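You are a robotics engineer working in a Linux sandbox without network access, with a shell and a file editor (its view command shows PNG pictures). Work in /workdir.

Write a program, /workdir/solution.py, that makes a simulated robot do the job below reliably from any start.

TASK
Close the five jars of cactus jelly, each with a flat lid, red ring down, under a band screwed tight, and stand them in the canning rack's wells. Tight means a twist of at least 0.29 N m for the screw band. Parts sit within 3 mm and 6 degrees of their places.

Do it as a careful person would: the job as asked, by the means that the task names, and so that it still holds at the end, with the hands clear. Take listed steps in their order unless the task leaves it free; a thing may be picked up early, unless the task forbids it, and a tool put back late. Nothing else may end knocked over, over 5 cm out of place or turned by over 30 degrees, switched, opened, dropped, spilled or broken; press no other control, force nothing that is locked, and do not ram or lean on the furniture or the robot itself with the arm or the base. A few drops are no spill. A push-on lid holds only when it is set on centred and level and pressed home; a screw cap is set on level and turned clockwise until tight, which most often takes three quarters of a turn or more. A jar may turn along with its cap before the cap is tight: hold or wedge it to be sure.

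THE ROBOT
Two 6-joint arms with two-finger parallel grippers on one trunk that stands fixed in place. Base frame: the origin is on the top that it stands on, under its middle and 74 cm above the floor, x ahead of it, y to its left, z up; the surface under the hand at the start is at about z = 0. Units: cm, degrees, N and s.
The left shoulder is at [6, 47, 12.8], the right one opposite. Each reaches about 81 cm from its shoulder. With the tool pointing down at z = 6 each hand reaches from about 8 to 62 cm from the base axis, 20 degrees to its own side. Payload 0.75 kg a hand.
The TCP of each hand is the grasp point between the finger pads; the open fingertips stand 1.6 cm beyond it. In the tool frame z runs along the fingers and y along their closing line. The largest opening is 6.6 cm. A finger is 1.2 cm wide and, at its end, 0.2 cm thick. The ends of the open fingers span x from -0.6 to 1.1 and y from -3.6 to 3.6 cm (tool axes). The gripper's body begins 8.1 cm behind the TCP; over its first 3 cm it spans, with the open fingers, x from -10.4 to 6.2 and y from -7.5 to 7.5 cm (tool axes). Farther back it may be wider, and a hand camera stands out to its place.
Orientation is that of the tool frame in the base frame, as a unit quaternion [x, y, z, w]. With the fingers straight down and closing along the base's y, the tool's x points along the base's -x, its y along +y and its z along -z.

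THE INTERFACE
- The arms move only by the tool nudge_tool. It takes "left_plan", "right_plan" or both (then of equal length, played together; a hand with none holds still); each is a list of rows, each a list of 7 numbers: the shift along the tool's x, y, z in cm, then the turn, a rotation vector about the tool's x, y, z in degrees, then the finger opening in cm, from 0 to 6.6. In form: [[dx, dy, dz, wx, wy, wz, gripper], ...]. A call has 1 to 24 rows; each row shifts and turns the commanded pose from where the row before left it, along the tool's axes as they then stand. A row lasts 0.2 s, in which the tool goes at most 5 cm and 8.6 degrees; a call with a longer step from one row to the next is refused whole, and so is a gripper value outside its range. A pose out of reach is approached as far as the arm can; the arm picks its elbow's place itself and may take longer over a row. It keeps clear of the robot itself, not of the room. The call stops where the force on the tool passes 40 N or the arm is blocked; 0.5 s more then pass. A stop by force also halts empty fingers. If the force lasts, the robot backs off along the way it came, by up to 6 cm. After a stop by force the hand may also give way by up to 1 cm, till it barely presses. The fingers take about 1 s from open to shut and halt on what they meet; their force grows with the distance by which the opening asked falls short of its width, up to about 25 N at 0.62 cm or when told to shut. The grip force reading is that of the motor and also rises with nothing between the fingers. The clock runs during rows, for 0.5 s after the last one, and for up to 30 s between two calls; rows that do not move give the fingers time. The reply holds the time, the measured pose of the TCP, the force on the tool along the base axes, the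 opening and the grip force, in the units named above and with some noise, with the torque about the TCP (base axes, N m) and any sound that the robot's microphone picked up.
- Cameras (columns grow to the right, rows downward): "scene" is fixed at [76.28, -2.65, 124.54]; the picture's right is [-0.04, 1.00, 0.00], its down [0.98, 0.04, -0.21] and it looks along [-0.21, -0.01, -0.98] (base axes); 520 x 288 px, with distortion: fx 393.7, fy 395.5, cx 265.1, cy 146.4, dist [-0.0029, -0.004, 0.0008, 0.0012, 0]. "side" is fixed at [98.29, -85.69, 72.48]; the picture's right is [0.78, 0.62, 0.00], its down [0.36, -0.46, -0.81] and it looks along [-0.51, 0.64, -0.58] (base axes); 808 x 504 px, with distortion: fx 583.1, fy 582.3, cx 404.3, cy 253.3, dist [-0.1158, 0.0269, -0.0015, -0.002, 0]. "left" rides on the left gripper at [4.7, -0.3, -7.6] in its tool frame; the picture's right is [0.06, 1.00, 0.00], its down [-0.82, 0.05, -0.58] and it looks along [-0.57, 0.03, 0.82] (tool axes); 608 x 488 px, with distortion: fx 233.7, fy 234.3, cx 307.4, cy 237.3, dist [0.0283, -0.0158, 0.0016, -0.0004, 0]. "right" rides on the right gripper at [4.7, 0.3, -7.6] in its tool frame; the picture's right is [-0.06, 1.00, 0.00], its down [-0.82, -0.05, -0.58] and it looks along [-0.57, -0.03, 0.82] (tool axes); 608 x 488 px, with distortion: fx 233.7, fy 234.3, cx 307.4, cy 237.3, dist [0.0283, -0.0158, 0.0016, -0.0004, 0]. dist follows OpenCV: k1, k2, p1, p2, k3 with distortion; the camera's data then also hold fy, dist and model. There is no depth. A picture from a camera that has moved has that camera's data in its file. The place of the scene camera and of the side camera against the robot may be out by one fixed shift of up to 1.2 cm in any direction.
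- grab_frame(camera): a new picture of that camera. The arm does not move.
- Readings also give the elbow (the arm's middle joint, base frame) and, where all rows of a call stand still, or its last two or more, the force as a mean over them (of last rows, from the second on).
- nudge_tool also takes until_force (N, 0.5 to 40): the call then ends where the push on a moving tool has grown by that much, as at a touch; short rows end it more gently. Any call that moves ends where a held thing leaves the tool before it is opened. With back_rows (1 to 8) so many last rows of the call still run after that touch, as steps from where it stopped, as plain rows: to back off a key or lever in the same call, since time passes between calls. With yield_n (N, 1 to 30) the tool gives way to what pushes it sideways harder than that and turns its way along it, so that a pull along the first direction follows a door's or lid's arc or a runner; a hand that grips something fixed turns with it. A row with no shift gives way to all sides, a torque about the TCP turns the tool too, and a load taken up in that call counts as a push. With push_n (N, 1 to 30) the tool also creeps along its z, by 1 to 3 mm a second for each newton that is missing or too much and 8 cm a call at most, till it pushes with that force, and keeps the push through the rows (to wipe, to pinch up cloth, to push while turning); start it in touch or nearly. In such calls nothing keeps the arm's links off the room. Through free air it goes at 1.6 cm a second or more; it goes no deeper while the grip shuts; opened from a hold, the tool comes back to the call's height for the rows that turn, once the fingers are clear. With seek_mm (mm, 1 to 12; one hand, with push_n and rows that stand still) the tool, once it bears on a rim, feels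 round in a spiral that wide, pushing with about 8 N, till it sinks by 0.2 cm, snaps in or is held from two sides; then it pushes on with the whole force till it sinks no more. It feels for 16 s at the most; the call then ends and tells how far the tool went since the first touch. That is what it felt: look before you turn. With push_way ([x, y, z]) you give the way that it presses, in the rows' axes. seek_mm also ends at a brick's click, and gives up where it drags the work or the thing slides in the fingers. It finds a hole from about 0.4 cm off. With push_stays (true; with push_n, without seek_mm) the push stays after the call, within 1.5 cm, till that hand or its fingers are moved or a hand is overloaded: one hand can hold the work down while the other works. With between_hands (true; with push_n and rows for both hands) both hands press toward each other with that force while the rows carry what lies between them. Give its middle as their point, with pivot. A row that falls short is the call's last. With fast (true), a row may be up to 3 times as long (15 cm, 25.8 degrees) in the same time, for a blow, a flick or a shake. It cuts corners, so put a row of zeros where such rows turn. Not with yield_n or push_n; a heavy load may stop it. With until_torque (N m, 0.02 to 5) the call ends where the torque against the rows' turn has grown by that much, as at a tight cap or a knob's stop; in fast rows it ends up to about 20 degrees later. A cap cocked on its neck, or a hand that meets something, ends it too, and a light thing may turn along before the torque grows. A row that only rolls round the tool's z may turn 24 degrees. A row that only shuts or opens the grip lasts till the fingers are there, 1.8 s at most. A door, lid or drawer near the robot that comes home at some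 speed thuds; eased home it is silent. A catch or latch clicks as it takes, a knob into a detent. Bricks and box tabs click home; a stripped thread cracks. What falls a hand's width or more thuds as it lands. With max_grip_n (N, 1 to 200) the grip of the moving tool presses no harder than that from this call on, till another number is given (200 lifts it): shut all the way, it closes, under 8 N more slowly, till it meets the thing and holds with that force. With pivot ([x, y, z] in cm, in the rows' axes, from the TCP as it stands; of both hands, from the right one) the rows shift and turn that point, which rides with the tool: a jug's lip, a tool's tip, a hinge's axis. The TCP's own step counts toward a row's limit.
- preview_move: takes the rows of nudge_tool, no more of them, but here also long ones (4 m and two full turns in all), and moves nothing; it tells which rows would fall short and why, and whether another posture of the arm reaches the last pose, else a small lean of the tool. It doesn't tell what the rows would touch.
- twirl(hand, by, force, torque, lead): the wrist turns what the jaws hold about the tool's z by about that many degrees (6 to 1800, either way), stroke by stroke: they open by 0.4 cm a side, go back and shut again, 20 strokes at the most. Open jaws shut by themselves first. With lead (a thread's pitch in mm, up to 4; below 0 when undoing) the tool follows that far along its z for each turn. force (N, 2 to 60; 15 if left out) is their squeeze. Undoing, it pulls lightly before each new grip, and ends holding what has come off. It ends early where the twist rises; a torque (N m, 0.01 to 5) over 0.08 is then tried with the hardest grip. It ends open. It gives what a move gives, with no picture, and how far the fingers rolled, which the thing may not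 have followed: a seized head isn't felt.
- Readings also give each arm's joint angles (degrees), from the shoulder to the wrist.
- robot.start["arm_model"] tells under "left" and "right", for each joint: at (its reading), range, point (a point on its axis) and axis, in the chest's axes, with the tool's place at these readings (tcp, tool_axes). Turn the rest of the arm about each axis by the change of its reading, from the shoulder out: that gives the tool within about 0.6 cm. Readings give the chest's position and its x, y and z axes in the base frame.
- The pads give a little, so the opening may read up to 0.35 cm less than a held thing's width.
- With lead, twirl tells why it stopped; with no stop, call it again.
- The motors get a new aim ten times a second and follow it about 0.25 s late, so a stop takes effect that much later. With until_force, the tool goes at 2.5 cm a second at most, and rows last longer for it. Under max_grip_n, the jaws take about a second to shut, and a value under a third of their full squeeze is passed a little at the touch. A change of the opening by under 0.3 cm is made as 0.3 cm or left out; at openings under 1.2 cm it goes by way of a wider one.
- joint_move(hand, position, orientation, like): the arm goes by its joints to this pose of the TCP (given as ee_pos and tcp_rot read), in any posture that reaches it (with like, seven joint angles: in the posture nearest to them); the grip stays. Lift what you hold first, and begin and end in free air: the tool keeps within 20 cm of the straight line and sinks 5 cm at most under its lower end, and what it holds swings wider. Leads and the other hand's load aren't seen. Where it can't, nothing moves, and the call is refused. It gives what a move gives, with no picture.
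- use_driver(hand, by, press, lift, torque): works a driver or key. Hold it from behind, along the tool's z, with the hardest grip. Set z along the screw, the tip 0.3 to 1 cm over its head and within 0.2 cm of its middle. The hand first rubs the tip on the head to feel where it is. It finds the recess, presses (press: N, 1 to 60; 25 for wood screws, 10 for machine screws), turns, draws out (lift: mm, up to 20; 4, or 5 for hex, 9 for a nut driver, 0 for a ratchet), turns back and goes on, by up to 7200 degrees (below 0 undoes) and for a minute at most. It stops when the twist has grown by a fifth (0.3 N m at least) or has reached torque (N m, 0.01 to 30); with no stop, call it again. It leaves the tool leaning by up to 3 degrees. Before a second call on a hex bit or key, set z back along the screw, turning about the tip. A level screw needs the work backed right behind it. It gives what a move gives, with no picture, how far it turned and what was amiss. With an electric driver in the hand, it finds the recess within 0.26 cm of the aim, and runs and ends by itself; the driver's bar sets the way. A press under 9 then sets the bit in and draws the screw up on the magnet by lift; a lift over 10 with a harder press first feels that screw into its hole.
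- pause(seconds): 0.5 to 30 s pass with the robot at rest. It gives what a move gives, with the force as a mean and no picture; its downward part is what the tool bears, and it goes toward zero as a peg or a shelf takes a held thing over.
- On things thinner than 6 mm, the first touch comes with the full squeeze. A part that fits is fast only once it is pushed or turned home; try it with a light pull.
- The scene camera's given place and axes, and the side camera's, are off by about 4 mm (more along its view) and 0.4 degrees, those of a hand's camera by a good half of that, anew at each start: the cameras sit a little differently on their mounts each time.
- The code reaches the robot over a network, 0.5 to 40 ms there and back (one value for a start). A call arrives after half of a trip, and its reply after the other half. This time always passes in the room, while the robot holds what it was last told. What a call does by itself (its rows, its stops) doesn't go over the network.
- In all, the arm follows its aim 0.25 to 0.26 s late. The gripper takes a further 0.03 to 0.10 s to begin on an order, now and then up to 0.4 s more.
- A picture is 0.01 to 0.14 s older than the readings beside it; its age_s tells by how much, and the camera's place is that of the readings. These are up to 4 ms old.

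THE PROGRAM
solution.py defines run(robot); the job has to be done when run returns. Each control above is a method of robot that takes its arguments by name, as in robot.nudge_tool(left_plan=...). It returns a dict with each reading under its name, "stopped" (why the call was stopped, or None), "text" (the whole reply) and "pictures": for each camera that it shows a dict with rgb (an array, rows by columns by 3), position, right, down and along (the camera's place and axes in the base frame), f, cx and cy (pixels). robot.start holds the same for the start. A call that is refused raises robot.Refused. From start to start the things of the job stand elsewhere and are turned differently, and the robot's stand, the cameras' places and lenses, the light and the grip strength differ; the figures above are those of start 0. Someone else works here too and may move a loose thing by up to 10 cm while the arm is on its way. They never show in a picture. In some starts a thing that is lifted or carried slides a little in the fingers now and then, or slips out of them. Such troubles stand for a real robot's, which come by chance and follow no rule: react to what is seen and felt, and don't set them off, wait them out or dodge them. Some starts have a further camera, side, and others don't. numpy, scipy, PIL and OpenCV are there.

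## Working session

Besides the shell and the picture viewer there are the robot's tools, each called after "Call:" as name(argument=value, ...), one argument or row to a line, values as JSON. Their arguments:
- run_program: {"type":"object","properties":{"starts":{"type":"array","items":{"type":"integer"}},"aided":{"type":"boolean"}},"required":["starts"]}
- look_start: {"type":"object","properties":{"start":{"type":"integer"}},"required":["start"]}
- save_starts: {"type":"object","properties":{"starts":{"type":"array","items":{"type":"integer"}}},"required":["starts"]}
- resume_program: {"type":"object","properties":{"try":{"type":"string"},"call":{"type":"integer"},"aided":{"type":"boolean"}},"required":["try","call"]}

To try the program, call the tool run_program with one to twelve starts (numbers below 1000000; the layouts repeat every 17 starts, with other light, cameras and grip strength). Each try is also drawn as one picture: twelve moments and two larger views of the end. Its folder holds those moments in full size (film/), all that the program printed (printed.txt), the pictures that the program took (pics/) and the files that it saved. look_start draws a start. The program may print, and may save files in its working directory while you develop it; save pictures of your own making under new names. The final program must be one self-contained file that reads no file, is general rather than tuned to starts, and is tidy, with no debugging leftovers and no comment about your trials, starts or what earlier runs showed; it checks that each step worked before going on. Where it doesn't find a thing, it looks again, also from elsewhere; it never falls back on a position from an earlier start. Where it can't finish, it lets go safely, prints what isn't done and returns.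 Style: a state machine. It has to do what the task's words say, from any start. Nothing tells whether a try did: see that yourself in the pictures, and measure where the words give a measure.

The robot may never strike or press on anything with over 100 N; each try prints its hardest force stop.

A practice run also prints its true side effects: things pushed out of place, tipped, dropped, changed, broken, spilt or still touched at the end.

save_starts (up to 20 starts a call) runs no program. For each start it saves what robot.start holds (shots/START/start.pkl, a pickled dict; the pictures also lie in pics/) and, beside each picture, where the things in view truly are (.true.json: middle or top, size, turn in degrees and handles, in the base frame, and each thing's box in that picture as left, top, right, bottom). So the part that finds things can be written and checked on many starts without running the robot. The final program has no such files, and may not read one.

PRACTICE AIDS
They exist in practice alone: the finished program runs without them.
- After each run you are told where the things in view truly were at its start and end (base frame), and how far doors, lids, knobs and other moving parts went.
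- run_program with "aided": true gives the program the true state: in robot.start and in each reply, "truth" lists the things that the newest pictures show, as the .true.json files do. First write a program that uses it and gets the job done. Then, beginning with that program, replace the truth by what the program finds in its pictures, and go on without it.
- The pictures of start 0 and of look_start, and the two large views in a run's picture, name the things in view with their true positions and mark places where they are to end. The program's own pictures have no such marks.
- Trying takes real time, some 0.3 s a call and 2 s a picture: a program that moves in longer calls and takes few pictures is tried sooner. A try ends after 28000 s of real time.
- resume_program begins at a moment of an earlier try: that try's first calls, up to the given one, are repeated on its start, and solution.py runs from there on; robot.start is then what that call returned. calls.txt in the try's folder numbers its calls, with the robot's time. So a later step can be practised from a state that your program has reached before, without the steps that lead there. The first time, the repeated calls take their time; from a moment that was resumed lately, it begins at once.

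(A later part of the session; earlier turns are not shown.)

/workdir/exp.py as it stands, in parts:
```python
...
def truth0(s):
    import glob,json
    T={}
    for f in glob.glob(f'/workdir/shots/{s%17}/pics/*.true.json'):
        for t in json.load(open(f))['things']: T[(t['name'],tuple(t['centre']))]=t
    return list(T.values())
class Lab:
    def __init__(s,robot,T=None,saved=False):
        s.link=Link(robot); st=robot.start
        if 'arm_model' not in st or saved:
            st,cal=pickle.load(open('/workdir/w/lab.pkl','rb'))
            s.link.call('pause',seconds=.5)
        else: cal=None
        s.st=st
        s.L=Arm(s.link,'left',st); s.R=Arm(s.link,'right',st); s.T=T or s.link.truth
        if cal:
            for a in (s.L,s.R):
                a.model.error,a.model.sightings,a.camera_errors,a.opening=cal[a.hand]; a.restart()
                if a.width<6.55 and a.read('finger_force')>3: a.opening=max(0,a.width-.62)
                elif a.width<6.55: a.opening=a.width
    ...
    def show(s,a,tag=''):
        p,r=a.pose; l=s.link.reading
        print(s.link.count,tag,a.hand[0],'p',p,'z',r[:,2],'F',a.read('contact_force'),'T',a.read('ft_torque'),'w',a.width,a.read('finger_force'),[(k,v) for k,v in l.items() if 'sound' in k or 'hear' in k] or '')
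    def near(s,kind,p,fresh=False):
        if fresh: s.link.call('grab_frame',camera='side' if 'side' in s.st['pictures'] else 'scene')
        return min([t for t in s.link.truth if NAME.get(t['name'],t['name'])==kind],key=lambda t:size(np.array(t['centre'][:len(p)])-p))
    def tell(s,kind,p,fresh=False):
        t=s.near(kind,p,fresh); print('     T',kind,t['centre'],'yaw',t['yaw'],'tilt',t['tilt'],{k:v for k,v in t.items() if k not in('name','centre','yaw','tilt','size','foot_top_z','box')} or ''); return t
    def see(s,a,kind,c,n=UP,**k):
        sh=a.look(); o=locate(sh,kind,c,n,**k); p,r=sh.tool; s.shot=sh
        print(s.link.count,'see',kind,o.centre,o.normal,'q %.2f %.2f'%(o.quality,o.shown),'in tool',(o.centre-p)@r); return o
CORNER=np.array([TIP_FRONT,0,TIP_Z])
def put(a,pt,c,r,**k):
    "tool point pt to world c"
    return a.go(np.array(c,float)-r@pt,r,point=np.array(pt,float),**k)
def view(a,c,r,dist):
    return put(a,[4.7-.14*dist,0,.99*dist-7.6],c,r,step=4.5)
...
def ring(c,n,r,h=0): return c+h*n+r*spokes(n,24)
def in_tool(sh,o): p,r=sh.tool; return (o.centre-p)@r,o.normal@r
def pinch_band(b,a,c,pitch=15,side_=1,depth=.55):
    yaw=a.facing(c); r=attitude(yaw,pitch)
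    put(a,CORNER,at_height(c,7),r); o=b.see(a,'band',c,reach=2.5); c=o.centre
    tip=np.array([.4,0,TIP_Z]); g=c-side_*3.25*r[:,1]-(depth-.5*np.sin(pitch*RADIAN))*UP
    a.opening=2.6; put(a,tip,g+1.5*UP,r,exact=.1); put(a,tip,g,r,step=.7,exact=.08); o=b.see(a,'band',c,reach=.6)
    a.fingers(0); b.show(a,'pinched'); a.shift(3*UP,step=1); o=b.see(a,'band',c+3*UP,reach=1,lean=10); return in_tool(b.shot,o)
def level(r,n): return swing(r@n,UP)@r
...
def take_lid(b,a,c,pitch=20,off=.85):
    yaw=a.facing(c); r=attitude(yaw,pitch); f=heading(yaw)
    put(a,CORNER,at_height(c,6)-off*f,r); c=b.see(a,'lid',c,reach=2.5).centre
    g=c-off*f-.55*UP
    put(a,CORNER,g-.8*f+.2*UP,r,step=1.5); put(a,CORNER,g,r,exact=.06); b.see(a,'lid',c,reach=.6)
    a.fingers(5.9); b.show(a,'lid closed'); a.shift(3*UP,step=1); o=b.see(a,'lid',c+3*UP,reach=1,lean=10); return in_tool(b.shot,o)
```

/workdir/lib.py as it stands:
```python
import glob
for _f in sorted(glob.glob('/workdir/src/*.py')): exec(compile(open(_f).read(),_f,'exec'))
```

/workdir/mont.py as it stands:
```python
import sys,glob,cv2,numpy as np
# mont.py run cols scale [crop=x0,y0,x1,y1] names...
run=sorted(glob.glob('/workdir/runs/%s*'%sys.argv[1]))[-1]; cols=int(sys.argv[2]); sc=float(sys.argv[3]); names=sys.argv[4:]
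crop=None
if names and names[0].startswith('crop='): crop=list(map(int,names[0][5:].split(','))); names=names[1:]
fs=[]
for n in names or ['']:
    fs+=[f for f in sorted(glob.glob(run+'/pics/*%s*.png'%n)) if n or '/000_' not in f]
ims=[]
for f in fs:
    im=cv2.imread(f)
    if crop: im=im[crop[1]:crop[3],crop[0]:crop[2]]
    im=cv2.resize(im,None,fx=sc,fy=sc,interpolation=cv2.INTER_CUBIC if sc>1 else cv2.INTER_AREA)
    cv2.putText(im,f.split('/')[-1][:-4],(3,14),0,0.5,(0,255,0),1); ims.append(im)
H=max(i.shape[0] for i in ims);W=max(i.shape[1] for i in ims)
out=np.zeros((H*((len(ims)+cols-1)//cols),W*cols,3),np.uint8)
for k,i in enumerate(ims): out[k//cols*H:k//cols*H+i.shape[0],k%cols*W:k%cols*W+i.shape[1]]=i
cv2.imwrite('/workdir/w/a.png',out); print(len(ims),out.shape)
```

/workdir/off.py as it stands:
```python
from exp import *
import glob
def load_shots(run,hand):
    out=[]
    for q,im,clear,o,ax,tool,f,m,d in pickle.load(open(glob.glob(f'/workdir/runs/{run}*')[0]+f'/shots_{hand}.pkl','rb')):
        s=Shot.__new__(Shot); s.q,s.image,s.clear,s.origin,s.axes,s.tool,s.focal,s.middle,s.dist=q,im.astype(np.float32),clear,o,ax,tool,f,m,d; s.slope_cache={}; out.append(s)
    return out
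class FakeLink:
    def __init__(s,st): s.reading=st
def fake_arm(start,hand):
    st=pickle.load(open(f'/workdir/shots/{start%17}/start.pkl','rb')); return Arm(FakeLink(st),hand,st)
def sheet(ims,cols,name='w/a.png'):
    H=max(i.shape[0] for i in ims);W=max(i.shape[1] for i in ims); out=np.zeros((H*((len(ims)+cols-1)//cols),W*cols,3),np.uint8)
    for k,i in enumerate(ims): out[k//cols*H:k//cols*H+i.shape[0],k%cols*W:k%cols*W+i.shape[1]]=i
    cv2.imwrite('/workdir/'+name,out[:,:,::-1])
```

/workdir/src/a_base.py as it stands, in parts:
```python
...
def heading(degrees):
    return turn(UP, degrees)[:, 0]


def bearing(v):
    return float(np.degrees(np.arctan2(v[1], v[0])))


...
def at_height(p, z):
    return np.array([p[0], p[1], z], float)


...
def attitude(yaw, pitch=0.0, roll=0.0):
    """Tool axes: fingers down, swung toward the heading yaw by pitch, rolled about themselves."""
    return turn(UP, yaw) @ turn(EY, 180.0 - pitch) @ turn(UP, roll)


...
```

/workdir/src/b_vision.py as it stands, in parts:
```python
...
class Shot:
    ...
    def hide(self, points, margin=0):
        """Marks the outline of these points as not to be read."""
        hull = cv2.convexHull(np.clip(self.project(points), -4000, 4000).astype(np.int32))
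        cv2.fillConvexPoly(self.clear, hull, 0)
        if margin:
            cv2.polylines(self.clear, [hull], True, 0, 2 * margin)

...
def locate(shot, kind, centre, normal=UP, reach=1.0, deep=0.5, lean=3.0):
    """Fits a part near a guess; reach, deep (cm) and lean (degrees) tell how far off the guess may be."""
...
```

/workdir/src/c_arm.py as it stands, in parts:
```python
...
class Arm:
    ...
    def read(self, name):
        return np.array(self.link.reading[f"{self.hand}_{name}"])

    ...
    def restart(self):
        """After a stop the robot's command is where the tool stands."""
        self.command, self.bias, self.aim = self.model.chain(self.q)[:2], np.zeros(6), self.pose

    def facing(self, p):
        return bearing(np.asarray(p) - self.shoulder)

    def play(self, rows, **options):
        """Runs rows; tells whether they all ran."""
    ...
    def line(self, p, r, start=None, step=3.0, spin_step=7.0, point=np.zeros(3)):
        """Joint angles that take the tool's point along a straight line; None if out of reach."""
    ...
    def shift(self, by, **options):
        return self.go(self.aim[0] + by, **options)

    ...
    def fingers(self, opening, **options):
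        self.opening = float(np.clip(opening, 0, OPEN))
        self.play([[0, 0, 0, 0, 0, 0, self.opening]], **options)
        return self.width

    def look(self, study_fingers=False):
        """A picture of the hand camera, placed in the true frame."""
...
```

```bash
cd /workdir && cat >> exp.py <<'EOF'
PAD=np.array([.4,0,TIP_Z])
def hide_held(sh,held,r,h):
    p,R=sh.tool; c=p+R@held[0]; n=R@held[1]
    sh.hide(np.vstack([ring(c,n,r),ring(c,n,r,-h)]),3)
def neck_grip(b,a,c,pitch=35,h=8.1):
    yaw=a.facing(c); r=attitude(yaw,pitch); f=heading(yaw)
    view(a,c,attitude(yaw,25),17); c=b.see(a,'jar',c,reach=2).centre
    g=c-(9.6-h)*UP
    put(a,PAD,g-3*f+3*UP,r); put(a,PAD,g-2*f,r,exact=.06); b.show(a,'before'); put(a,PAD,g,r,step=.5); b.show(a,'in')
    a.fingers(5.6); b.show(a,'neck closed'); p,R=a.pose
    return (c-p)@R,UP@R
def on_top(b,a,held,c,r,above,**k):
    r=level(r,held[1]); put(a,held[0],c+above*UP,r,**k); return r
EOF
cat > solution.py <<'EOF'
import sys; sys.path.insert(0,'/workdir')
from exp import *
def run(robot):
    b=Lab(robot,saved=True); a=b.L
    # free the station
    st=np.array([37.15,17.3,2.65]); held=pinch_band(b,a,st); print(held)
    to=np.array([48.,33.,2.65]); r=attitude(a.facing(to),15); on_top(b,a,held,to,r,4); on_top(b,a,held,to,r,.05,step=1,exact=.1); a.fingers(2.6); a.shift(5*UP); a.opening=6.6
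    a.go([36,36,24],attitude(-20))
    a=b.R; a.go([30,-36,24],attitude(20)); c=np.array([35.25,-35.4,10.6])
    held=neck_grip(b,a,c); print(held); a.shift(6*UP,step=2); b.show(a,'up'); b.tell('jar',c[:2],True)
    for w in ([42,-20,17],[42,0,17],[38,16,17]):
        w=np.array(w,float); put(a,held[0],w,attitude(a.facing(w),35)); b.show(a)
    b.tell('jar',w[:2],True)
    put(a,held[0],at_height(w,11.3),a.aim[1],exact=.1); put(a,held[0],at_height(w,10.5),a.aim[1],step=.3); b.show(a,'down'); a.fingers(6.6); a.shift(-2.5*heading(a.facing(w)),step=1); a.shift(6*UP); b.tell('jar',w[:2],True)
    a.go([38,-25,24],attitude(30,20))
    a=b.L; c=at_height(w,10.6); view(a,c,attitude(a.facing(c),20),17); c=b.see(a,'jar',c,reach=3).centre
    a.shift(3*UP); l=np.array([48.27,22.4,2.58]); put(a,CORNER,at_height(l,14),attitude(a.facing(l),20)); held=take_lid(b,a,l); print(held)
    a.shift(11*UP); r=attitude(a.facing(c),20)
    for ab in (7,5,3.5,2,1):
        on_top(b,a,held,c,r,ab,exact=.08); sh=a.look(); p,R=sh.tool; o=locate(sh,'lid',p+R@held[0],R@held[1],reach=.4); held=in_tool(sh,o); hide_held(sh,held,3.4,.4); j=locate(sh,'jar',c,reach=.6); print(ab,'lid',o.centre,o.normal,'%.2f'%o.quality,'jar',j.centre,j.normal,'%.2f %.2f'%(j.quality,j.shown))
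        if ab==5: c=j.centre
    on_top(b,a,held,c,r,.5,exact=.05,step=.4); on_top(b,a,held,c,r,.2,step=.2); b.show(a,'lid down'); b.tell('lid',c,True); a.fingers(6.6); a.shift(-1*heading(a.facing(c)),step=.5); a.shift(4*UP); b.see(a,'lid',c,reach=1); b.tell('lid',c,True); b.tell('jar',c[:2])
    print(b.link.count)
EOF
```

```text
(no output)
```

Call:
run_program(
  starts=[0],
  aided=true,
)

```text
start 0: the program crashed; ended at 41 s after 38 calls; force stops 0; side effects: cj jar4 is still touched; picture: runs/019_start0/film.png
truly, at the start (base frame, cm): canning rack middle [45.5, -4.0, 1.9], turned 92.0 degrees; jelly jar middle [60.8, -47.2, 5.8], turned -63.0 degrees; flat lid middle [59.2, 17.0, 2.4], turned 89.0 degrees; jelly jar middle [55.9, -27.6, 5.8], turned 163.0 degrees; flat lid middle [59.3, 27.4, 2.4], turned 89.0 degrees; jelly jar middle [45.8, -31.3, 5.8], turned 0.0 degrees; flat lid middle [59.4, 37.8, 2.4], turned 89.0 degrees; jelly jar middle [32.1, -56.2, 3.4], turned 2.0 degrees; flat lid middle [59.5, 48.2, 2.4], turned 89.0 degrees; jelly jar middle [35.0, -34.8, 5.8], turned -8.0 degrees; flat lid middle [48.2, 22.3, 2.4], turned 89.0 degrees; screw band middle [37.2, 17.2, 1.8], turned 89.0 degrees; screw band middle [35.6, 28.2, 1.8], turned -80.0 degrees; screw band middle [37.4, 38.0, 1.8], turned 89.0 degrees; screw band middle [32.9, 51.1, 1.5], turned 91.0 degrees; screw band middle [48.4, 44.2, 1.8], turned 45.0 degrees
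truly, at the end (base frame, cm): canning rack middle [45.5, -4.0, 1.9], turned 92.0 degrees; jelly jar middle [60.8, -47.2, 5.8], turned -63.0 degrees; flat lid middle [59.2, 17.0, 2.4], turned 89.0 degrees; jelly jar middle [55.9, -27.6, 5.8], turned 163.0 degrees; flat lid middle [59.3, 27.4, 2.4], turned 89.0 degrees; jelly jar middle [45.8, -31.3, 5.8], turned 0.0 degrees; flat lid middle [59.4, 37.8, 2.4], turned 89.0 degrees; jelly jar middle [32.1, -56.2, 3.4], turned 2.0 degrees; flat lid middle [59.5, 48.2, 2.4], turned 89.0 degrees; jelly jar middle [41.8, 1.3, 11.8], turned 26.0 degrees; flat lid middle [48.2, 22.3, 2.4], turned 89.0 degrees; screw band middle [48.1, 32.8, 1.8], turned 109.0 degrees; screw band middle [35.6, 28.2, 1.8], turned -80.0 degrees; screw band middle [37.4, 38.0, 1.8], turned 89.0 degrees; screw band middle [32.9, 51.1, 1.5], turned 91.0 degrees; screw band middle [48.4, 44.2, 1.8], turned 45.0 degrees
3 see band [37.17 17.31  2.71] [-0.01 -0.    1.  ] q 0.71 1.00 in tool [0.67 0.07 5.73]
9 see band [37.1  17.35  2.81] [ 0.01 -0.01  1.  ] q 0.66 0.73 in tool [0.36 3.34 1.08]
10 pinched l p [34.98 14.87  3.93] z [ 0.19 -0.19 -0.96] F [ 3. -3.  0.] T [ 0.11  0.06 -0.08] w 0.87 24.8 
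12 see band [36.96 17.38  5.84] [ 0.   -0.02  1.  ] q 0.87 0.57 in tool [0.37 3.18 1.05]
(array([0.37, 3.18, 1.05]), array([-0.27, -0.02, -0.96]))
25 see jar [ 35.24 -35.46  10.58] [-0.02 -0.01  1.  ] q 0.88 1.00 in tool [ 2.2  -0.41  9.26]
32 before r p [ 32.9  -36.35  10.86] z [ 0.54  0.21 -0.81] F [ 3.5  2.1 -1.8] T [-0.03  0.07 -0.04] w 6.6 0.0 
33 in r p [ 34.73 -35.75  10.45] z [ 0.53  0.21 -0.82] F [-6.7 -4.2  2.5] T [ 0.11 -0.02  0.06] w 6.6 0.1 
34 neck closed r p [ 34.8  -35.68  10.52] z [ 0.53  0.21 -0.82] F [-6.9 -2.1  2.6] T [-0.02 -0.08 -0.04] w 6.51 23.0 
(array([-0.44,  0.04,  0.23]), array([-0.57,  0.  , -0.82]))
35 up r p [ 34.29 -35.74  15.86] z [ 0.52  0.2  -0.83] F [ 1.6  1.6 -8.7] T [ 0.04 -0.03 -0.04] w 6.51 22.3 
     T jar [35.0, -34.6, 11.4] yaw -5.0 tilt 4 
37  r p [ 41.56 -20.58  16.44] z [ 0.45  0.33 -0.83] F [-6.3 -5.4 -6.7] T [ 0.03 -0.05 -0.02] w 6.51 22.2 
38  r p [42.   -0.4  16.58] z [ 0.35  0.45 -0.82] F [-7.1 -9.7 -6.8] T [ 0.08 -0.01 -0.04] w 6.51 22.3 
Traceback (most recent call last):
  File "solution.py", line 12, in run
    w=np.array(w,float); put(a,held[0],w,attitude(a.facing(w),35)); b.show(a)
                         ~~~^^^^^^^^^^^^^^^^^^^^^^^^^^^^^^^^^^^^^^
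  File "/workdir/exp.py", line 51, in put
    return a.go(np.array(c,float)-r@pt,r,point=np.array(pt,float),**k)
           ~~~~^^^^^^^^^^^^^^^^^^^^^^^^^^^^^^^^^^^^^^^^^^^^^^^^^^^^^^^
  File "/workdir/src/c_arm.py", line 213, in go
    raise Trouble(f"the {self.hand} hand does not reach {p.round()}")
lib.Trouble: the right hand does not reach [38. 16. 17.]
```

```bash
cd /workdir && sed -i 's/neck_grip(b,a,c)/neck_grip(b,a,c,45)/; s/attitude(a.facing(w),35))/attitude(a.facing(w),45))/; s/\[38,16,17\]/[38,16,15]/' solution.py && cat > t7.py <<'EOF'
from off import *
a=fake_arm(0,'right')
def reach(a,c,pitch,pt):
    r=attitude(a.facing(c),pitch); q=a.q.copy()
    return a.line(np.array(c,float)-r@pt,r,q,step=8,spin_step=20) is not None
for z in (8,11,15,18):
    out=[]
    for pitch in (0,10,20,30,35,40,45,50,55,60,70,80):
        d=40
        while reach(a,a.shoulder*[1,1,0]+d*heading(45)+z*UP,pitch,PAD): d+=1
        out.append((pitch,d-1))
    print(z,out)
EOF
python3 t7.py
```

```text
8 [(0, 58), (10, 61), (20, 65), (30, 69), (35, 71), (40, 72), (45, 74), (50, 76), (55, 77), (60, 78), (70, 79), (80, 80)]
11 [(0, 57), (10, 60), (20, 64), (30, 68), (35, 70), (40, 72), (45, 73), (50, 75), (55, 76), (60, 78), (70, 80), (80, 39)]
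15 [(0, 55), (10, 59), (20, 63), (30, 67), (35, 69), (40, 71), (45, 73), (50, 74), (55, 76), (60, 77), (70, 79), (80, 81)]
18 [(0, 54), (10, 57), (20, 62), (30, 66), (35, 68), (40, 70), (45, 71), (50, 73), (55, 75), (60, 77), (70, 79), (80, 80)]
```

Call:
run_program(
  starts=[0],
  aided=true,
)

```text
start 0: the program ran to its end; ended at 89 s after 98 calls; force stops 1, the hardest at 46 N; side effects: none; picture: runs/020_start0/film.png
truly, at the start (base frame, cm): canning rack middle [45.5, -4.0, 1.9], turned 92.0 degrees; jelly jar middle [60.8, -47.2, 5.8], turned -63.0 degrees; flat lid middle [59.2, 17.0, 2.4], turned 89.0 degrees; jelly jar middle [55.9, -27.6, 5.8], turned 163.0 degrees; flat lid middle [59.3, 27.4, 2.4], turned 89.0 degrees; jelly jar middle [45.8, -31.3, 5.8], turned 0.0 degrees; flat lid middle [59.4, 37.8, 2.4], turned 89.0 degrees; jelly jar middle [32.1, -56.2, 3.4], turned 2.0 degrees; flat lid middle [59.5, 48.2, 2.4], turned 89.0 degrees; jelly jar middle [35.0, -34.8, 5.8], turned -8.0 degrees; flat lid middle [48.2, 22.3, 2.4], turned 89.0 degrees; screw band middle [37.2, 17.2, 1.8], turned 89.0 degrees; screw band middle [35.6, 28.2, 1.8], turned -80.0 degrees; screw band middle [37.4, 38.0, 1.8], turned 89.0 degrees; screw band middle [32.9, 51.1, 1.5], turned 91.0 degrees; screw band middle [48.4, 44.2, 1.8], turned 45.0 degrees
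truly, at the end (base frame, cm): canning rack middle [45.5, -4.0, 1.9], turned 92.0 degrees; jelly jar middle [60.8, -47.2, 5.8], turned -63.0 degrees; flat lid middle [59.2, 17.0, 2.4], turned 89.0 degrees; jelly jar middle [55.9, -27.6, 5.8], turned 163.0 degrees; flat lid middle [59.3, 27.4, 2.4], turned 89.0 degrees; jelly jar middle [45.8, -31.3, 5.8], turned 0.0 degrees; flat lid middle [59.4, 37.8, 2.4], turned 89.0 degrees; jelly jar middle [32.1, -56.2, 3.4], turned 2.0 degrees; flat lid middle [59.5, 48.2, 2.4], turned 89.0 degrees; jelly jar middle [37.2, 17.1, 5.8], turned 47.0 degrees; flat lid middle [48.6, 22.4, 2.4], turned 84.0 degrees; screw band middle [48.0, 32.8, 1.8], turned 115.0 degrees; screw band middle [35.6, 28.2, 1.8], turned -80.0 degrees; screw band middle [37.4, 38.0, 1.8], turned 89.0 degrees; screw band middle [32.9, 51.1, 1.5], turned 91.0 degrees; screw band middle [48.4, 44.2, 1.8], turned 45.0 degrees
.1 
29 in r p [ 34.35 -35.75  10.12] z [ 0.65  0.26 -0.71] F [-5.1 -3.   1.1] T [-0.11  0.13 -0.06] w 6.6 0.1 
30 neck closed r p [ 34.37 -35.74  10.12] z [ 0.65  0.26 -0.71] F [-5.1 -1.9  0.8] T [-0.13  0.03 -0.06] w 6.54 23.3 
(array([-0.98, -0.05,  0.36]), array([-0.7 ,  0.  , -0.71]))
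31 up r p [ 34.08 -35.99  15.97] z [ 0.64  0.25 -0.72] F [ -0.3   1.7 -10.1] T [ 0.05  0.   -0.02] w 6.54 23.0 
     T jar [35.3, -34.8, 11.7] yaw 4.0 tilt 2 
33  r p [ 40.98 -20.6   16.09] z [ 0.56  0.41 -0.72] F [-5.9 -4.  -4.8] T [ 0.04 -0.01 -0.02] w 6.54 23.8 
34  r p [41.16 -0.63 16.02] z [ 0.43  0.56 -0.71] F [-6.8 -8.5 -6.2] T [ 0.06  0.   -0.05] w 6.54 23.7 
35  r p [37.44 15.23 14.03] z [ 0.33  0.62 -0.71] F [ -9.  -15.6  -6.9] T [ 0.04  0.01 -0.08] w 6.54 23.2 
     T jar [37.2, 17.4, 9.5] yaw 46.0 tilt 3 
43 down r p [37.5  15.34 10.48] z [ 0.32  0.64 -0.7 ] F [ 8.3 16.  -2. ] T [-0.11  0.2   0.11] w 6.54 23.8 
     T jar [37.3, 17.2, 5.8] yaw 47.0 tilt 0 
50 see jar [37.29 17.29 10.81] [0.01 0.01 1.  ] q 0.96 1.00 in tool [3.41 0.53 8.47]
54 see lid [48.21 22.44  2.58] [0.   0.01 1.  ] q 0.84 1.00 in tool [0.35 0.12 5.27]
  ! 61 stopped in row 1 (left hand): the force on the tool passed its limit at 46 N (the readings are from after the stop); the commanded pose is now the measured one {}
62 see lid [48.55 22.59  2.58] [-0.    0.01  1.  ] q 0.67 0.97 in tool [-0.26 -0.22  2.25]
63 lid closed l p [47.74 23.45  4.48] z [ 0.32 -0.19 -0.93] F [-0.6  0.2  1.3] T [-0.06 -0.07  0.  ] w 5.85 0.1 
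65 see lid [47.81 23.3   5.32] [0.03 0.05 1.  ] q 0.12 0.93 in tool [ 0.43 -0.04  1.9 ]
(array([ 0.43, -0.04,  1.9 ]), array([-0.37,  0.05, -0.93]))
7 lid [37.32 16.59 17.71] [0.   0.01 1.  ] 0.19 jar [37.23 17.19 10.83] [0.01 0.   1.  ] 0.93 0.66
5 lid [37.64 16.71 15.61] [-0.02 -0.    1.  ] 0.14 jar [37.23 17.21 10.79] [0.01 0.01 1.  ] 0.86 0.61
3.5 lid [37.44 16.57 14.08] [-0.01 -0.01  1.  ] 0.17 jar [37.23 17.19 10.78] [0.01 0.   1.  ] 0.91 0.54
2 lid [36.86 17.63 12.71] [0. 0. 1.] 0.13 jar [37.22 17.23 10.84] [ 0. -0.  1.] 0.92 0.15
1 lid [36.98 16.93 11.47] [ 0.01 -0.    1.  ] 0.14 jar [37.   17.38 10.62] [0.01 0.   1.  ] 0.62 0.20
92 lid down l p [36.39 18.9  13.77] z [ 0.28 -0.22 -0.93] F [-0.6 -1.2  2.7] T [ 0.16  0.07 -0.05] w 5.85 0.1 
     T lid [48.6, 22.4, 2.4] yaw 84.0 tilt 0 
97 see lid [37.39 17.03 10.36] [-0.01  0.01  1.  ] q 0.39 1.00 in tool [-0.26 -0.91  8.21]
     T lid [48.6, 22.4, 2.4] yaw 84.0 tilt 0 
     T jar [37.2, 17.1, 5.8] yaw 47.0 tilt 0 
98
```

```bash
cd /workdir && sed -n 50,70p runs/020_start0/calls.txt | cut -c1-330; python3 mont.py 020 3 0.8 054 062 065
```

```text
50 54.6 s grab_frame
51 55.8 s nudge_tool
52 57.5 s nudge_tool
53 58.9 s nudge_tool
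54 58.9 s grab_frame
55 60.2 s nudge_tool
56 61.0 s nudge_tool
57 61.7 s nudge_tool
58 62.4 s nudge_tool
59 63.1 s nudge_tool
60 63.8 s nudge_tool
61 64.8 s nudge_tool
62 64.8 s grab_frame
63 65.8 s nudge_tool
64 67.3 s nudge_tool
65 67.3 s grab_frame
66 68.9 s nudge_tool
67 70.7 s nudge_tool
68 71.4 s nudge_tool
69 72.1 s nudge_tool
70 72.1 s grab_frameTraceback (most recent call last):
  File "/workdir/mont.py", line 15, in <module>
    H=max(i.shape[0] for i in ims);W=max(i.shape[1] for i in ims)
ValueError: max() iterable argument is empty
```

View /workdir/w/a.png

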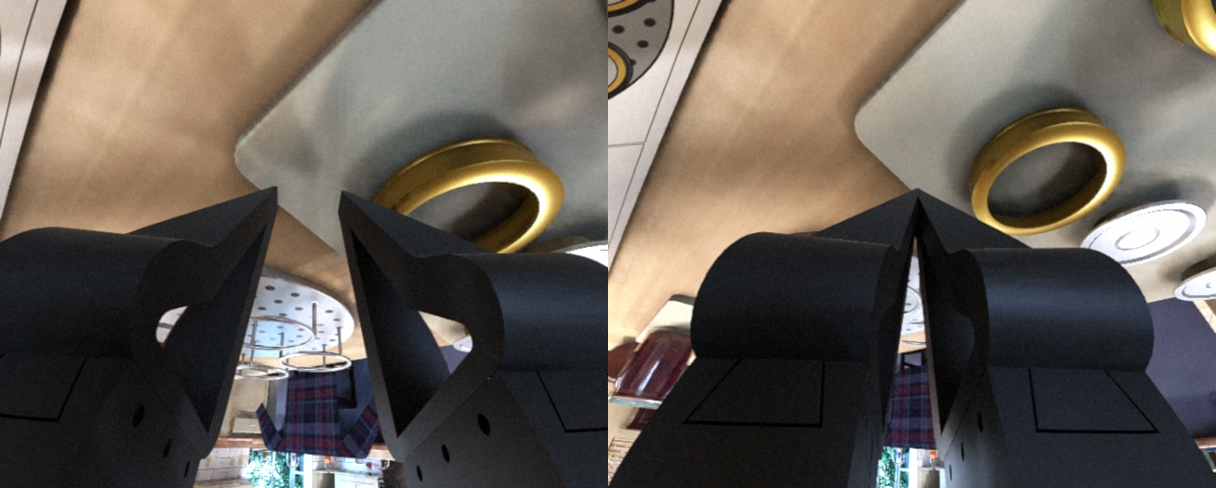

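```bash
cd /workdir && ls runs/020_start0/pics | grep png | tr '\n' ' '; python3 mont.py 020 3 0.75 008_ 009_ 010_
```

```text
000_left.png 000_right.png 000_scene.png 000_side.png 003_left.png 009_left.png 012_left.png 025_right.png 038_side.png 043_side.png 055_side.png 059_left.png 064_left.png 073_left.png 076_left.png 082_left.png 090_left.png 093_left.png 095_left.png 100_left.png 107_side.png 112_left.png 113_side.png 1 (366, 1368, 3)
```

View /workdir/w/a.png

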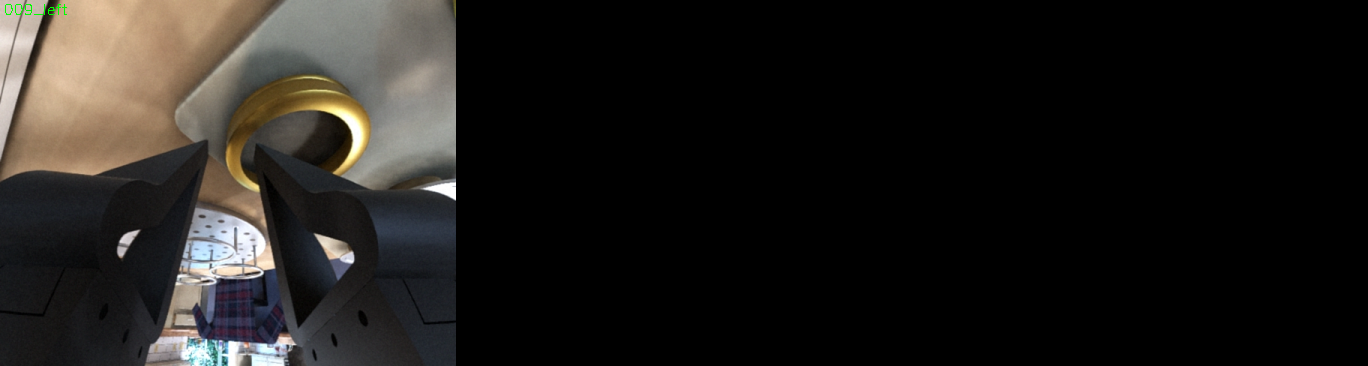

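```bash
cd /workdir && python3 mont.py 020 3 1.3 crop=130,40,480,300 064_ 073_ 076_
```

```text
3 (338, 1365, 3)
```

View /workdir/w/a.png

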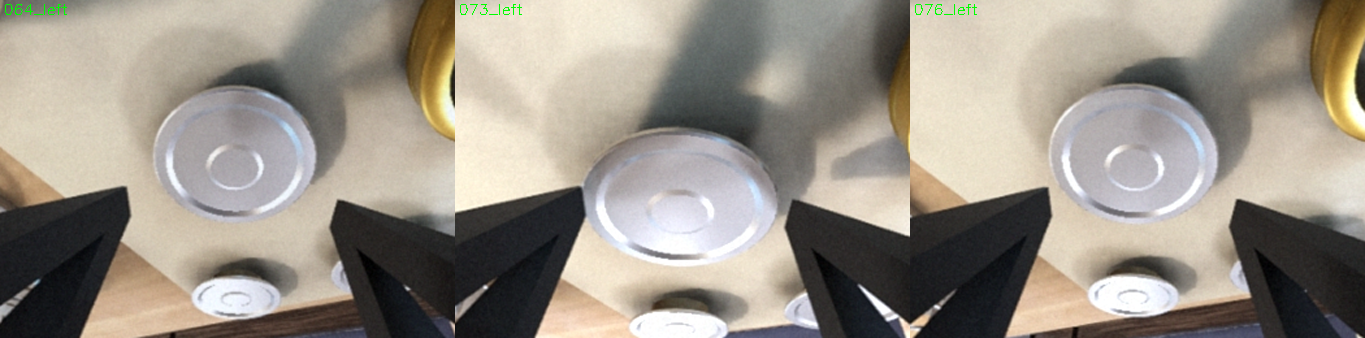

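```bash
cd /workdir && cat > solution.py <<'EOF'
import sys; sys.path.insert(0,'/workdir')
from exp import *
def run(robot):
    b=Lab(robot,saved=True); a=b.R; a.go([30,-36,24],attitude(20)); c=np.array([35.25,-35.4,10.6])
    yaw=a.facing(c); view(a,c,attitude(yaw,25),17); c=b.see(a,'jar',c,reach=2).centre
    r=attitude(yaw,10); f=heading(yaw)
    put(a,PAD,c-3*f+3*UP,r); put(a,PAD,c-2*f-.4*UP,r,exact=.08); put(a,PAD,c-.4*UP,r,step=.4,exact=.1); b.show(a)
    for d in (.2,.5,.9,1.3,1.7,2.0):
        put(a,PAD,c-d*UP,r,step=.3); w=a.fingers(5.6); p,R=a.pose; print('depth %.2f'%(c-p-R@PAD)[2],w,a.read('contact_force')); a.fingers(6.6)
    put(a,PAD,c-.8*UP,r,step=.3)
    for k in range(14):
        put(a,PAD,c-.8*UP,attitude(yaw+3*k,10)); w=a.fingers(5.6); p,R=a.pose; print('yaw %.1f'%bearing(R[:,1]),w,b.near('jar',c[:2],k%4==0)['yaw']); a.fingers(6.6)
    a.shift(5*UP)
EOF
```

```text
(no output)
```

Call:
run_program(
  starts=[0],
  aided=true,
)

```text
start 0: the program ran to its end; ended at 78 s after 80 calls; force stops 0; side effects: none; picture: runs/021_start0/film.png
truly, at the start (base frame, cm): canning rack middle [45.5, -4.0, 1.9], turned 92.0 degrees; jelly jar middle [60.8, -47.2, 5.8], turned -63.0 degrees; flat lid middle [59.2, 17.0, 2.4], turned 89.0 degrees; jelly jar middle [55.9, -27.6, 5.8], turned 163.0 degrees; flat lid middle [59.3, 27.4, 2.4], turned 89.0 degrees; jelly jar middle [45.8, -31.3, 5.8], turned 0.0 degrees; flat lid middle [59.4, 37.8, 2.4], turned 89.0 degrees; jelly jar middle [32.1, -56.2, 3.4], turned 2.0 degrees; flat lid middle [59.5, 48.2, 2.4], turned 89.0 degrees; jelly jar middle [35.0, -34.8, 5.8], turned -8.0 degrees; flat lid middle [48.2, 22.3, 2.4], turned 89.0 degrees; screw band middle [37.2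, 17.2, 1.8], turned 89.0 degrees; screw band middle [35.6, 28.2, 1.8], turned -80.0 degrees; screw band middle [37.4, 38.0, 1.8], turned 89.0 degrees; screw band middle [32.9, 51.1, 1.5], turned 91.0 degrees; screw band middle [48.4, 44.2, 1.8], turned 45.0 degrees
truly, at the end (base frame, cm): canning rack middle [45.5, -4.0, 1.9], turned 92.0 degrees; jelly jar middle [60.8, -47.2, 5.8], turned -63.0 degrees; flat lid middle [59.2, 17.0, 2.4], turned 89.0 degrees; jelly jar middle [55.9, -27.6, 5.8], turned 163.0 degrees; flat lid middle [59.3, 27.4, 2.4], turned 89.0 degrees; jelly jar middle [45.8, -31.3, 5.8], turned 0.0 degrees; flat lid middle [59.4, 37.8, 2.4], turned 89.0 degrees; jelly jar middle [32.1, -56.2, 3.4], turned 2.0 degrees; flat lid middle [59.5, 48.2, 2.4], turned 89.0 degrees; jelly jar middle [35.7, -33.9, 5.8], turned 17.0 degrees; flat lid middle [48.2, 22.3, 2.4], turned 89.0 degrees; screw band middle [37.2, 17.2, 1.8], turned 89.0 degrees; screw band middle [35.6, 28.2, 1.8], turned -80.0 degrees; screw band middle [37.4, 38.0, 1.8], turned 89.0 degrees; screw band middle [32.9, 51.1, 1.5], turned 91.0 degrees; screw band middle [48.4, 44.2, 1.8], turned 45.0 degrees
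4 see jar [ 35.24 -35.46  10.57] [-0.02 -0.    1.  ] q 0.93 1.00 in tool [ 2.02 -0.31  9.32]
14  r p [ 35.34 -35.5   11.78] z [ 0.16  0.07 -0.98] F [ 0.7 -0.7 -0.7] T [ 0.03  0.13 -0.07] w 6.6 0.1 
depth 0.25 6.51 [ 0.5  0.2 -1.2]
depth 0.60 6.54 [0.4 0.8 6.5]
depth 0.71 6.54 [5.8 1.8 0.4]
depth 1.51 6.54 [ 1.3 -0.2  7. ]
depth 1.79 6.51 [ 1.2 -0.3  6.8]
depth 1.85 6.57 [ 0.1  0.7 10.2]
yaw 111.9 6.54 6.0
yaw 114.5 6.57 6.0
yaw 117.5 6.57 6.0
yaw 120.6 6.54 6.0
yaw 123.8 6.54 7.0
yaw 126.3 6.51 7.0
yaw 129.5 6.51 7.0
yaw 132.5 6.54 9.0
yaw 135.2 6.51 9.0
yaw 139.1 6.51 12.0
yaw 141.1 6.48 12.0
yaw 145.0 6.45 15.0
yaw 147.8 6.45 15.0
yaw 150.3 6.42 17.0
```

```bash
cd /workdir && cat > solution.py <<'EOF'
import sys; sys.path.insert(0,'/workdir')
from exp import *
def run(robot):
    b=Lab(robot,saved=True); a=b.R; a.go([30,-36,24],attitude(20)); c=np.array([35.25,-35.4,10.6])
    for name,pitch,h0,h1,fw in (('neck',45,8.4,8.4,0),('push',45,6.8,6.8,-.4),('wedge',45,7,6,-.1),('wedge',45,7,5,.3),('push',60,6.8,6.8,-.4),('push',30,5.5,5.5,-.4),('wedge',60,7,6,-.1)):
        yaw=a.facing(c); r=attitude(yaw,pitch); f=heading(yaw)
        view(a,c,attitude(yaw,25),17); o=locate(a.look(),'jar',c,reach=3); c=o.centre
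        if o.quality<.5: break
        g=lambda fw,h:c+(h-9.6)*UP+fw*f
        put(a,CORNER,g(-3.8,11),r); put(a,CORNER,g(-2,h0),r,exact=.08); put(a,CORNER,g(-.85,h0),r,step=.4)
        put(a,CORNER,g(fw,h1),r,step=.3,learn=False); p,R=a.pose; at=p+R@CORNER; F=a.read('contact_force')
        w=a.fingers(0,max_grip_n=200); a.restart(); p,R=a.pose
        a.go(p+1.5*UP,R,step=.4); t=b.near('jar',c[:2],True)
        print(name,pitch,'e %.2f h %.2f'%((c-at)@f,at[2]-1),'F',F@f,F[2],'w',w,a.width,a.read('finger_force'),t['centre'],t['tilt'])
        for n in (20,16,13,10,8,6,4):
            a.play([[0,0,0,0,0,0,0]]*5,max_grip_n=n); t=b.near('jar',c[:2],True); print('   ',n,a.width,a.read('finger_force'),t['centre'],t['tilt'])
            if a.width<6.2 or t['centre'][2]<6.1: break
        a.go(p,R,step=.4); a.fingers(6.6,max_grip_n=200); a.go(p-1.5*f-.8*UP,R,step=.3); a.shift(-1.5*f+7*UP)
EOF
```

```text
(no output)
```

Call:
run_program(
  starts=[0],
  aided=true,
)

```text
start 0: the program ran to its end; ended at 66 s after 66 calls; force stops 0; side effects: none; picture: runs/022_start0/film.png
truly, at the start (base frame, cm): canning rack middle [45.5, -4.0, 1.9], turned 92.0 degrees; jelly jar middle [60.8, -47.2, 5.8], turned -63.0 degrees; flat lid middle [59.2, 17.0, 2.4], turned 89.0 degrees; jelly jar middle [55.9, -27.6, 5.8], turned 163.0 degrees; flat lid middle [59.3, 27.4, 2.4], turned 89.0 degrees; jelly jar middle [45.8, -31.3, 5.8], turned 0.0 degrees; flat lid middle [59.4, 37.8, 2.4], turned 89.0 degrees; jelly jar middle [32.1, -56.2, 3.4], turned 2.0 degrees; flat lid middle [59.5, 48.2, 2.4], turned 89.0 degrees; jelly jar middle [35.0, -34.8, 5.8], turned -8.0 degrees; flat lid middle [48.2, 22.3, 2.4], turned 89.0 degrees; screw band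 middle [37.2, 17.2, 1.8], turned 89.0 degrees; screw band middle [35.6, 28.2, 1.8], turned -80.0 degrees; screw band middle [37.4, 38.0, 1.8], turned 89.0 degrees; screw band middle [32.9, 51.1, 1.5], turned 91.0 degrees; screw band middle [48.4, 44.2, 1.8], turned 45.0 degrees
truly, at the end (base frame, cm): canning rack middle [45.5, -4.0, 1.9], turned 92.0 degrees; jelly jar middle [60.8, -47.2, 5.8], turned -63.0 degrees; flat lid middle [59.2, 17.0, 2.4], turned 89.0 degrees; jelly jar middle [56.0, -27.6, 5.8], turned 163.0 degrees; flat lid middle [59.3, 27.4, 2.4], turned 89.0 degrees; jelly jar middle [45.8, -31.3, 5.8], turned 0.0 degrees; flat lid middle [59.4, 37.8, 2.4], turned 89.0 degrees; jelly jar middle [32.1, -56.2, 3.4], turned 2.0 degrees; flat lid middle [59.5, 48.2, 2.4], turned 89.0 degrees; jelly jar middle [33.4, -34.9, 16.3], turned -17.0 degrees; flat lid middle [48.2, 22.3, 2.4], turned 89.0 degrees; screw band middle [37.2, 17.2, 1.8], turned 89.0 degrees; screw band middle [35.6, 28.2, 1.8], turned -80.0 degrees; screw band middle [37.4, 38.0, 1.8], turned 89.0 degrees; screw band middle [32.9, 51.1, 1.5], turned 91.0 degrees; screw band middle [48.4, 44.2, 1.8], turned 45.0 degrees
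neck 45 e 0.05 h 8.33 F -5.0574337532764675 0.4 w 6.57 6.57 23.9 [34.9, -34.8, 6.8] 1
    20 6.57 23.9 [34.9, -34.8, 6.9] 1
    16 6.54 14.1 [35.0, -34.8, 6.9] 1
    13 6.54 14.2 [35.0, -34.7, 7.0] 1
    10 6.54 9.7 [35.0, -34.7, 7.0] 1
    8 6.54 8.0 [35.1, -34.8, 7.1] 1
    6 6.54 7.6 [35.1, -34.8, 7.1] 1
    4 6.54 5.0 [35.0, -34.7, 7.1] 2
push 45 e 0.40 h 6.59 F -4.945258020768077 0.4 w 6.54 6.54 24.3 [35.0, -35.2, 7.0] 1
    20 6.54 24.8 [35.0, -35.1, 7.0] 1
    16 6.54 15.3 [35.0, -35.1, 7.1] 1
    13 6.57 12.0 [34.9, -34.9, 7.2] 4
    10 6.57 10.1 [34.8, -35.1, 7.1] 9
    8 6.57 7.5 [34.7, -35.1, 7.1] 12
    6 6.57 7.6 [34.7, -35.1, 7.1] 12
    4 6.57 5.1 [34.5, -35.1, 7.1] 18
```

```bash
cd /workdir && cat > solution.py <<'EOF'
import sys; sys.path.insert(0,'/workdir')
from exp import *
def run(robot):
    b=Lab(robot,saved=True); a=b.R; a.go([30,-36,24],attitude(20)); c=np.array([35.25,-35.4,10.6]); pitch=35
    for dy,h in ((0,5),(-8,5),(-16,5),(-24,5),(0,8.5),(-12,8.5)):
        yaw=a.facing(c)+dy; r=attitude(yaw,pitch); f=heading(yaw)
        view(a,c,attitude(yaw,25),17); o=locate(a.look(),'jar',c,reach=3); c=o.centre
        if o.quality<.5: break
        g=lambda fw,h:c+(h-9.6)*UP+fw*f
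        put(a,CORNER,g(-3.8,11),r); put(a,CORNER,g(-2.2,h),r,exact=.08); out=[]; t0=b.near('jar',c[:2],True)
        for e in (1.6,1.3,1.05,.85,.65,.45,.25,0):
            put(a,CORNER,g(-e,h),r,step=.3); w=a.fingers(0,max_grip_n=3); p,R=a.pose; out.append('%.2f:%.2f(%.0f)'%((c-p-R@CORNER)@f,w,a.read('finger_force'))); a.fingers(6.6)
        t=b.near('jar',c[:2],True)
        put(a,CORNER,g(-1.8,h-.6),r,step=.3); a.shift(-1.5*f+7*UP)
        print(dy,h,'rel %.0f->%.0f'%(yaw-t0['yaw'],yaw-t['yaw']),'moved %.2f'%((np.array(t['centre'])-t0['centre'])@f),*out)
EOF
```

```text
(no output)
```

Call:
run_program(
  starts=[0],
  aided=true,
)

```text
start 0: the program ran to its end; ended at 124 s after 115 calls; force stops 0; side effects: none; picture: runs/023_start0/film.png
truly, at the start (base frame, cm): canning rack middle [45.5, -4.0, 1.9], turned 92.0 degrees; jelly jar middle [60.8, -47.2, 5.8], turned -63.0 degrees; flat lid middle [59.2, 17.0, 2.4], turned 89.0 degrees; jelly jar middle [55.9, -27.6, 5.8], turned 163.0 degrees; flat lid middle [59.3, 27.4, 2.4], turned 89.0 degrees; jelly jar middle [45.8, -31.3, 5.8], turned 0.0 degrees; flat lid middle [59.4, 37.8, 2.4], turned 89.0 degrees; jelly jar middle [32.1, -56.2, 3.4], turned 2.0 degrees; flat lid middle [59.5, 48.2, 2.4], turned 89.0 degrees; jelly jar middle [35.0, -34.8, 5.8], turned -8.0 degrees; flat lid middle [48.2, 22.3, 2.4], turned 89.0 degrees; screw band middle [37.2, 17.2, 1.8], turned 89.0 degrees; screw band middle [35.6, 28.2, 1.8], turned -80.0 degrees; screw band middle [37.4, 38.0, 1.8], turned 89.0 degrees; screw band middle [32.9, 51.1, 1.5], turned 91.0 degrees; screw band middle [48.4, 44.2, 1.8], turned 45.0 degrees
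truly, at the end (base frame, cm): canning rack middle [45.5, -4.0, 1.9], turned 92.0 degrees; jelly jar middle [60.9, -47.2, 5.8], turned -63.0 degrees; flat lid middle [59.2, 17.0, 2.4], turned 89.0 degrees; jelly jar middle [56.0, -27.6, 5.8], turned 163.0 degrees; flat lid middle [59.3, 27.4, 2.4], turned 89.0 degrees; jelly jar middle [45.8, -31.3, 5.8], turned 0.0 degrees; flat lid middle [59.4, 37.8, 2.4], turned 89.0 degrees; jelly jar middle [32.1, -56.2, 3.4], turned 2.0 degrees; flat lid middle [59.5, 48.2, 2.4], turned 89.0 degrees; jelly jar middle [35.7, -34.8, 4.4], turned -83.0 degrees; flat lid middle [48.2, 22.3, 2.4], turned 89.0 degrees; screw band middle [37.2, 17.2, 1.8], turned 89.0 degrees; screw band middle [35.6, 28.2, 1.8], turned -80.0 degrees; screw band middle [37.4, 38.0, 1.8], turned 89.0 degrees; screw band middle [32.9, 51.1, 1.5], turned 91.0 degrees; screw band middle [48.4, 44.2, 1.8], turned 45.0 degrees
0 5 rel 30->32 moved 0.83 1.57:6.09(1) 1.23:6.36(2) 1.03:6.45(4) 0.92:6.48(5) 0.66:6.51(5) 0.46:6.51(3) 0.22:6.60(3) -0.05:6.60(3)
-8 5 rel 23->26 moved 1.16 1.72:5.97(2) 1.27:6.27(2) 0.99:6.45(4) 1.02:6.45(5) 0.87:6.48(4) 0.29:6.48(4) 0.00:6.51(3) -0.30:6.60(2)
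-16 5 rel 16->19 moved 0.80 1.84:5.85(3) 1.24:6.33(2) 0.97:6.48(5) 0.91:6.54(3) 0.56:6.60(3) 0.21:6.60(3) 0.28:6.60(3) -0.14:6.60(3)
```

```bash
cd /workdir && cat > solution.py <<'EOF'
import sys; sys.path.insert(0,'/workdir')
from exp import *
def run(robot):
    b=Lab(robot,saved=True); a=b.R; a.go([30,-36,24],attitude(20)); c=np.array([35.25,-35.4,10.6]); pitch=35
    for series in ([(0,h) for h in np.arange(9.3,2.9,-.45)],[(d,5) for d in range(-18,19,3)],[(d,8.5) for d in range(-18,19,3)]):
        yaw=a.facing(c)
        view(a,c,attitude(yaw,25),17); o=locate(a.look(),'jar',c,reach=3); c=o.centre; t0=b.near('jar',c[:2],True); print('jar',c,t0['centre'],t0['yaw'])
        put(a,CORNER,c-4*heading(yaw)+1.5*UP,attitude(yaw,pitch))
        for i,(dy,h) in enumerate(series):
            r=attitude(yaw+dy,pitch); f=heading(yaw+dy); g=lambda fw,h:c+(h-9.6)*UP+fw*f
            if i==0: put(a,CORNER,g(-2.5,h),r,exact=.1)
            put(a,CORNER,g(-1.25,h),r,step=.5,exact=.08); w=a.fingers(0,max_grip_n=1.5); p,R=a.pose; d=c-p-R@CORNER; e=d@f-.18
            print('  rel %.0f h %.2f e %.2f lat %.2f w %.2f f %.0f r %.3f'%(bearing(R[:,1])-90-t0['yaw'],9.6-d[2],e,d@R[:,1],w,a.read('finger_force'),np.hypot(w/2,e))); a.fingers(6.6)
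        put(a,CORNER,g(-3,h),r,step=.5); a.shift(-1*f+7*UP)
    view(a,c,attitude(yaw,25),17); print(locate(a.look(),'jar',c,reach=3).centre)
EOF
```

```text
(no output)
```

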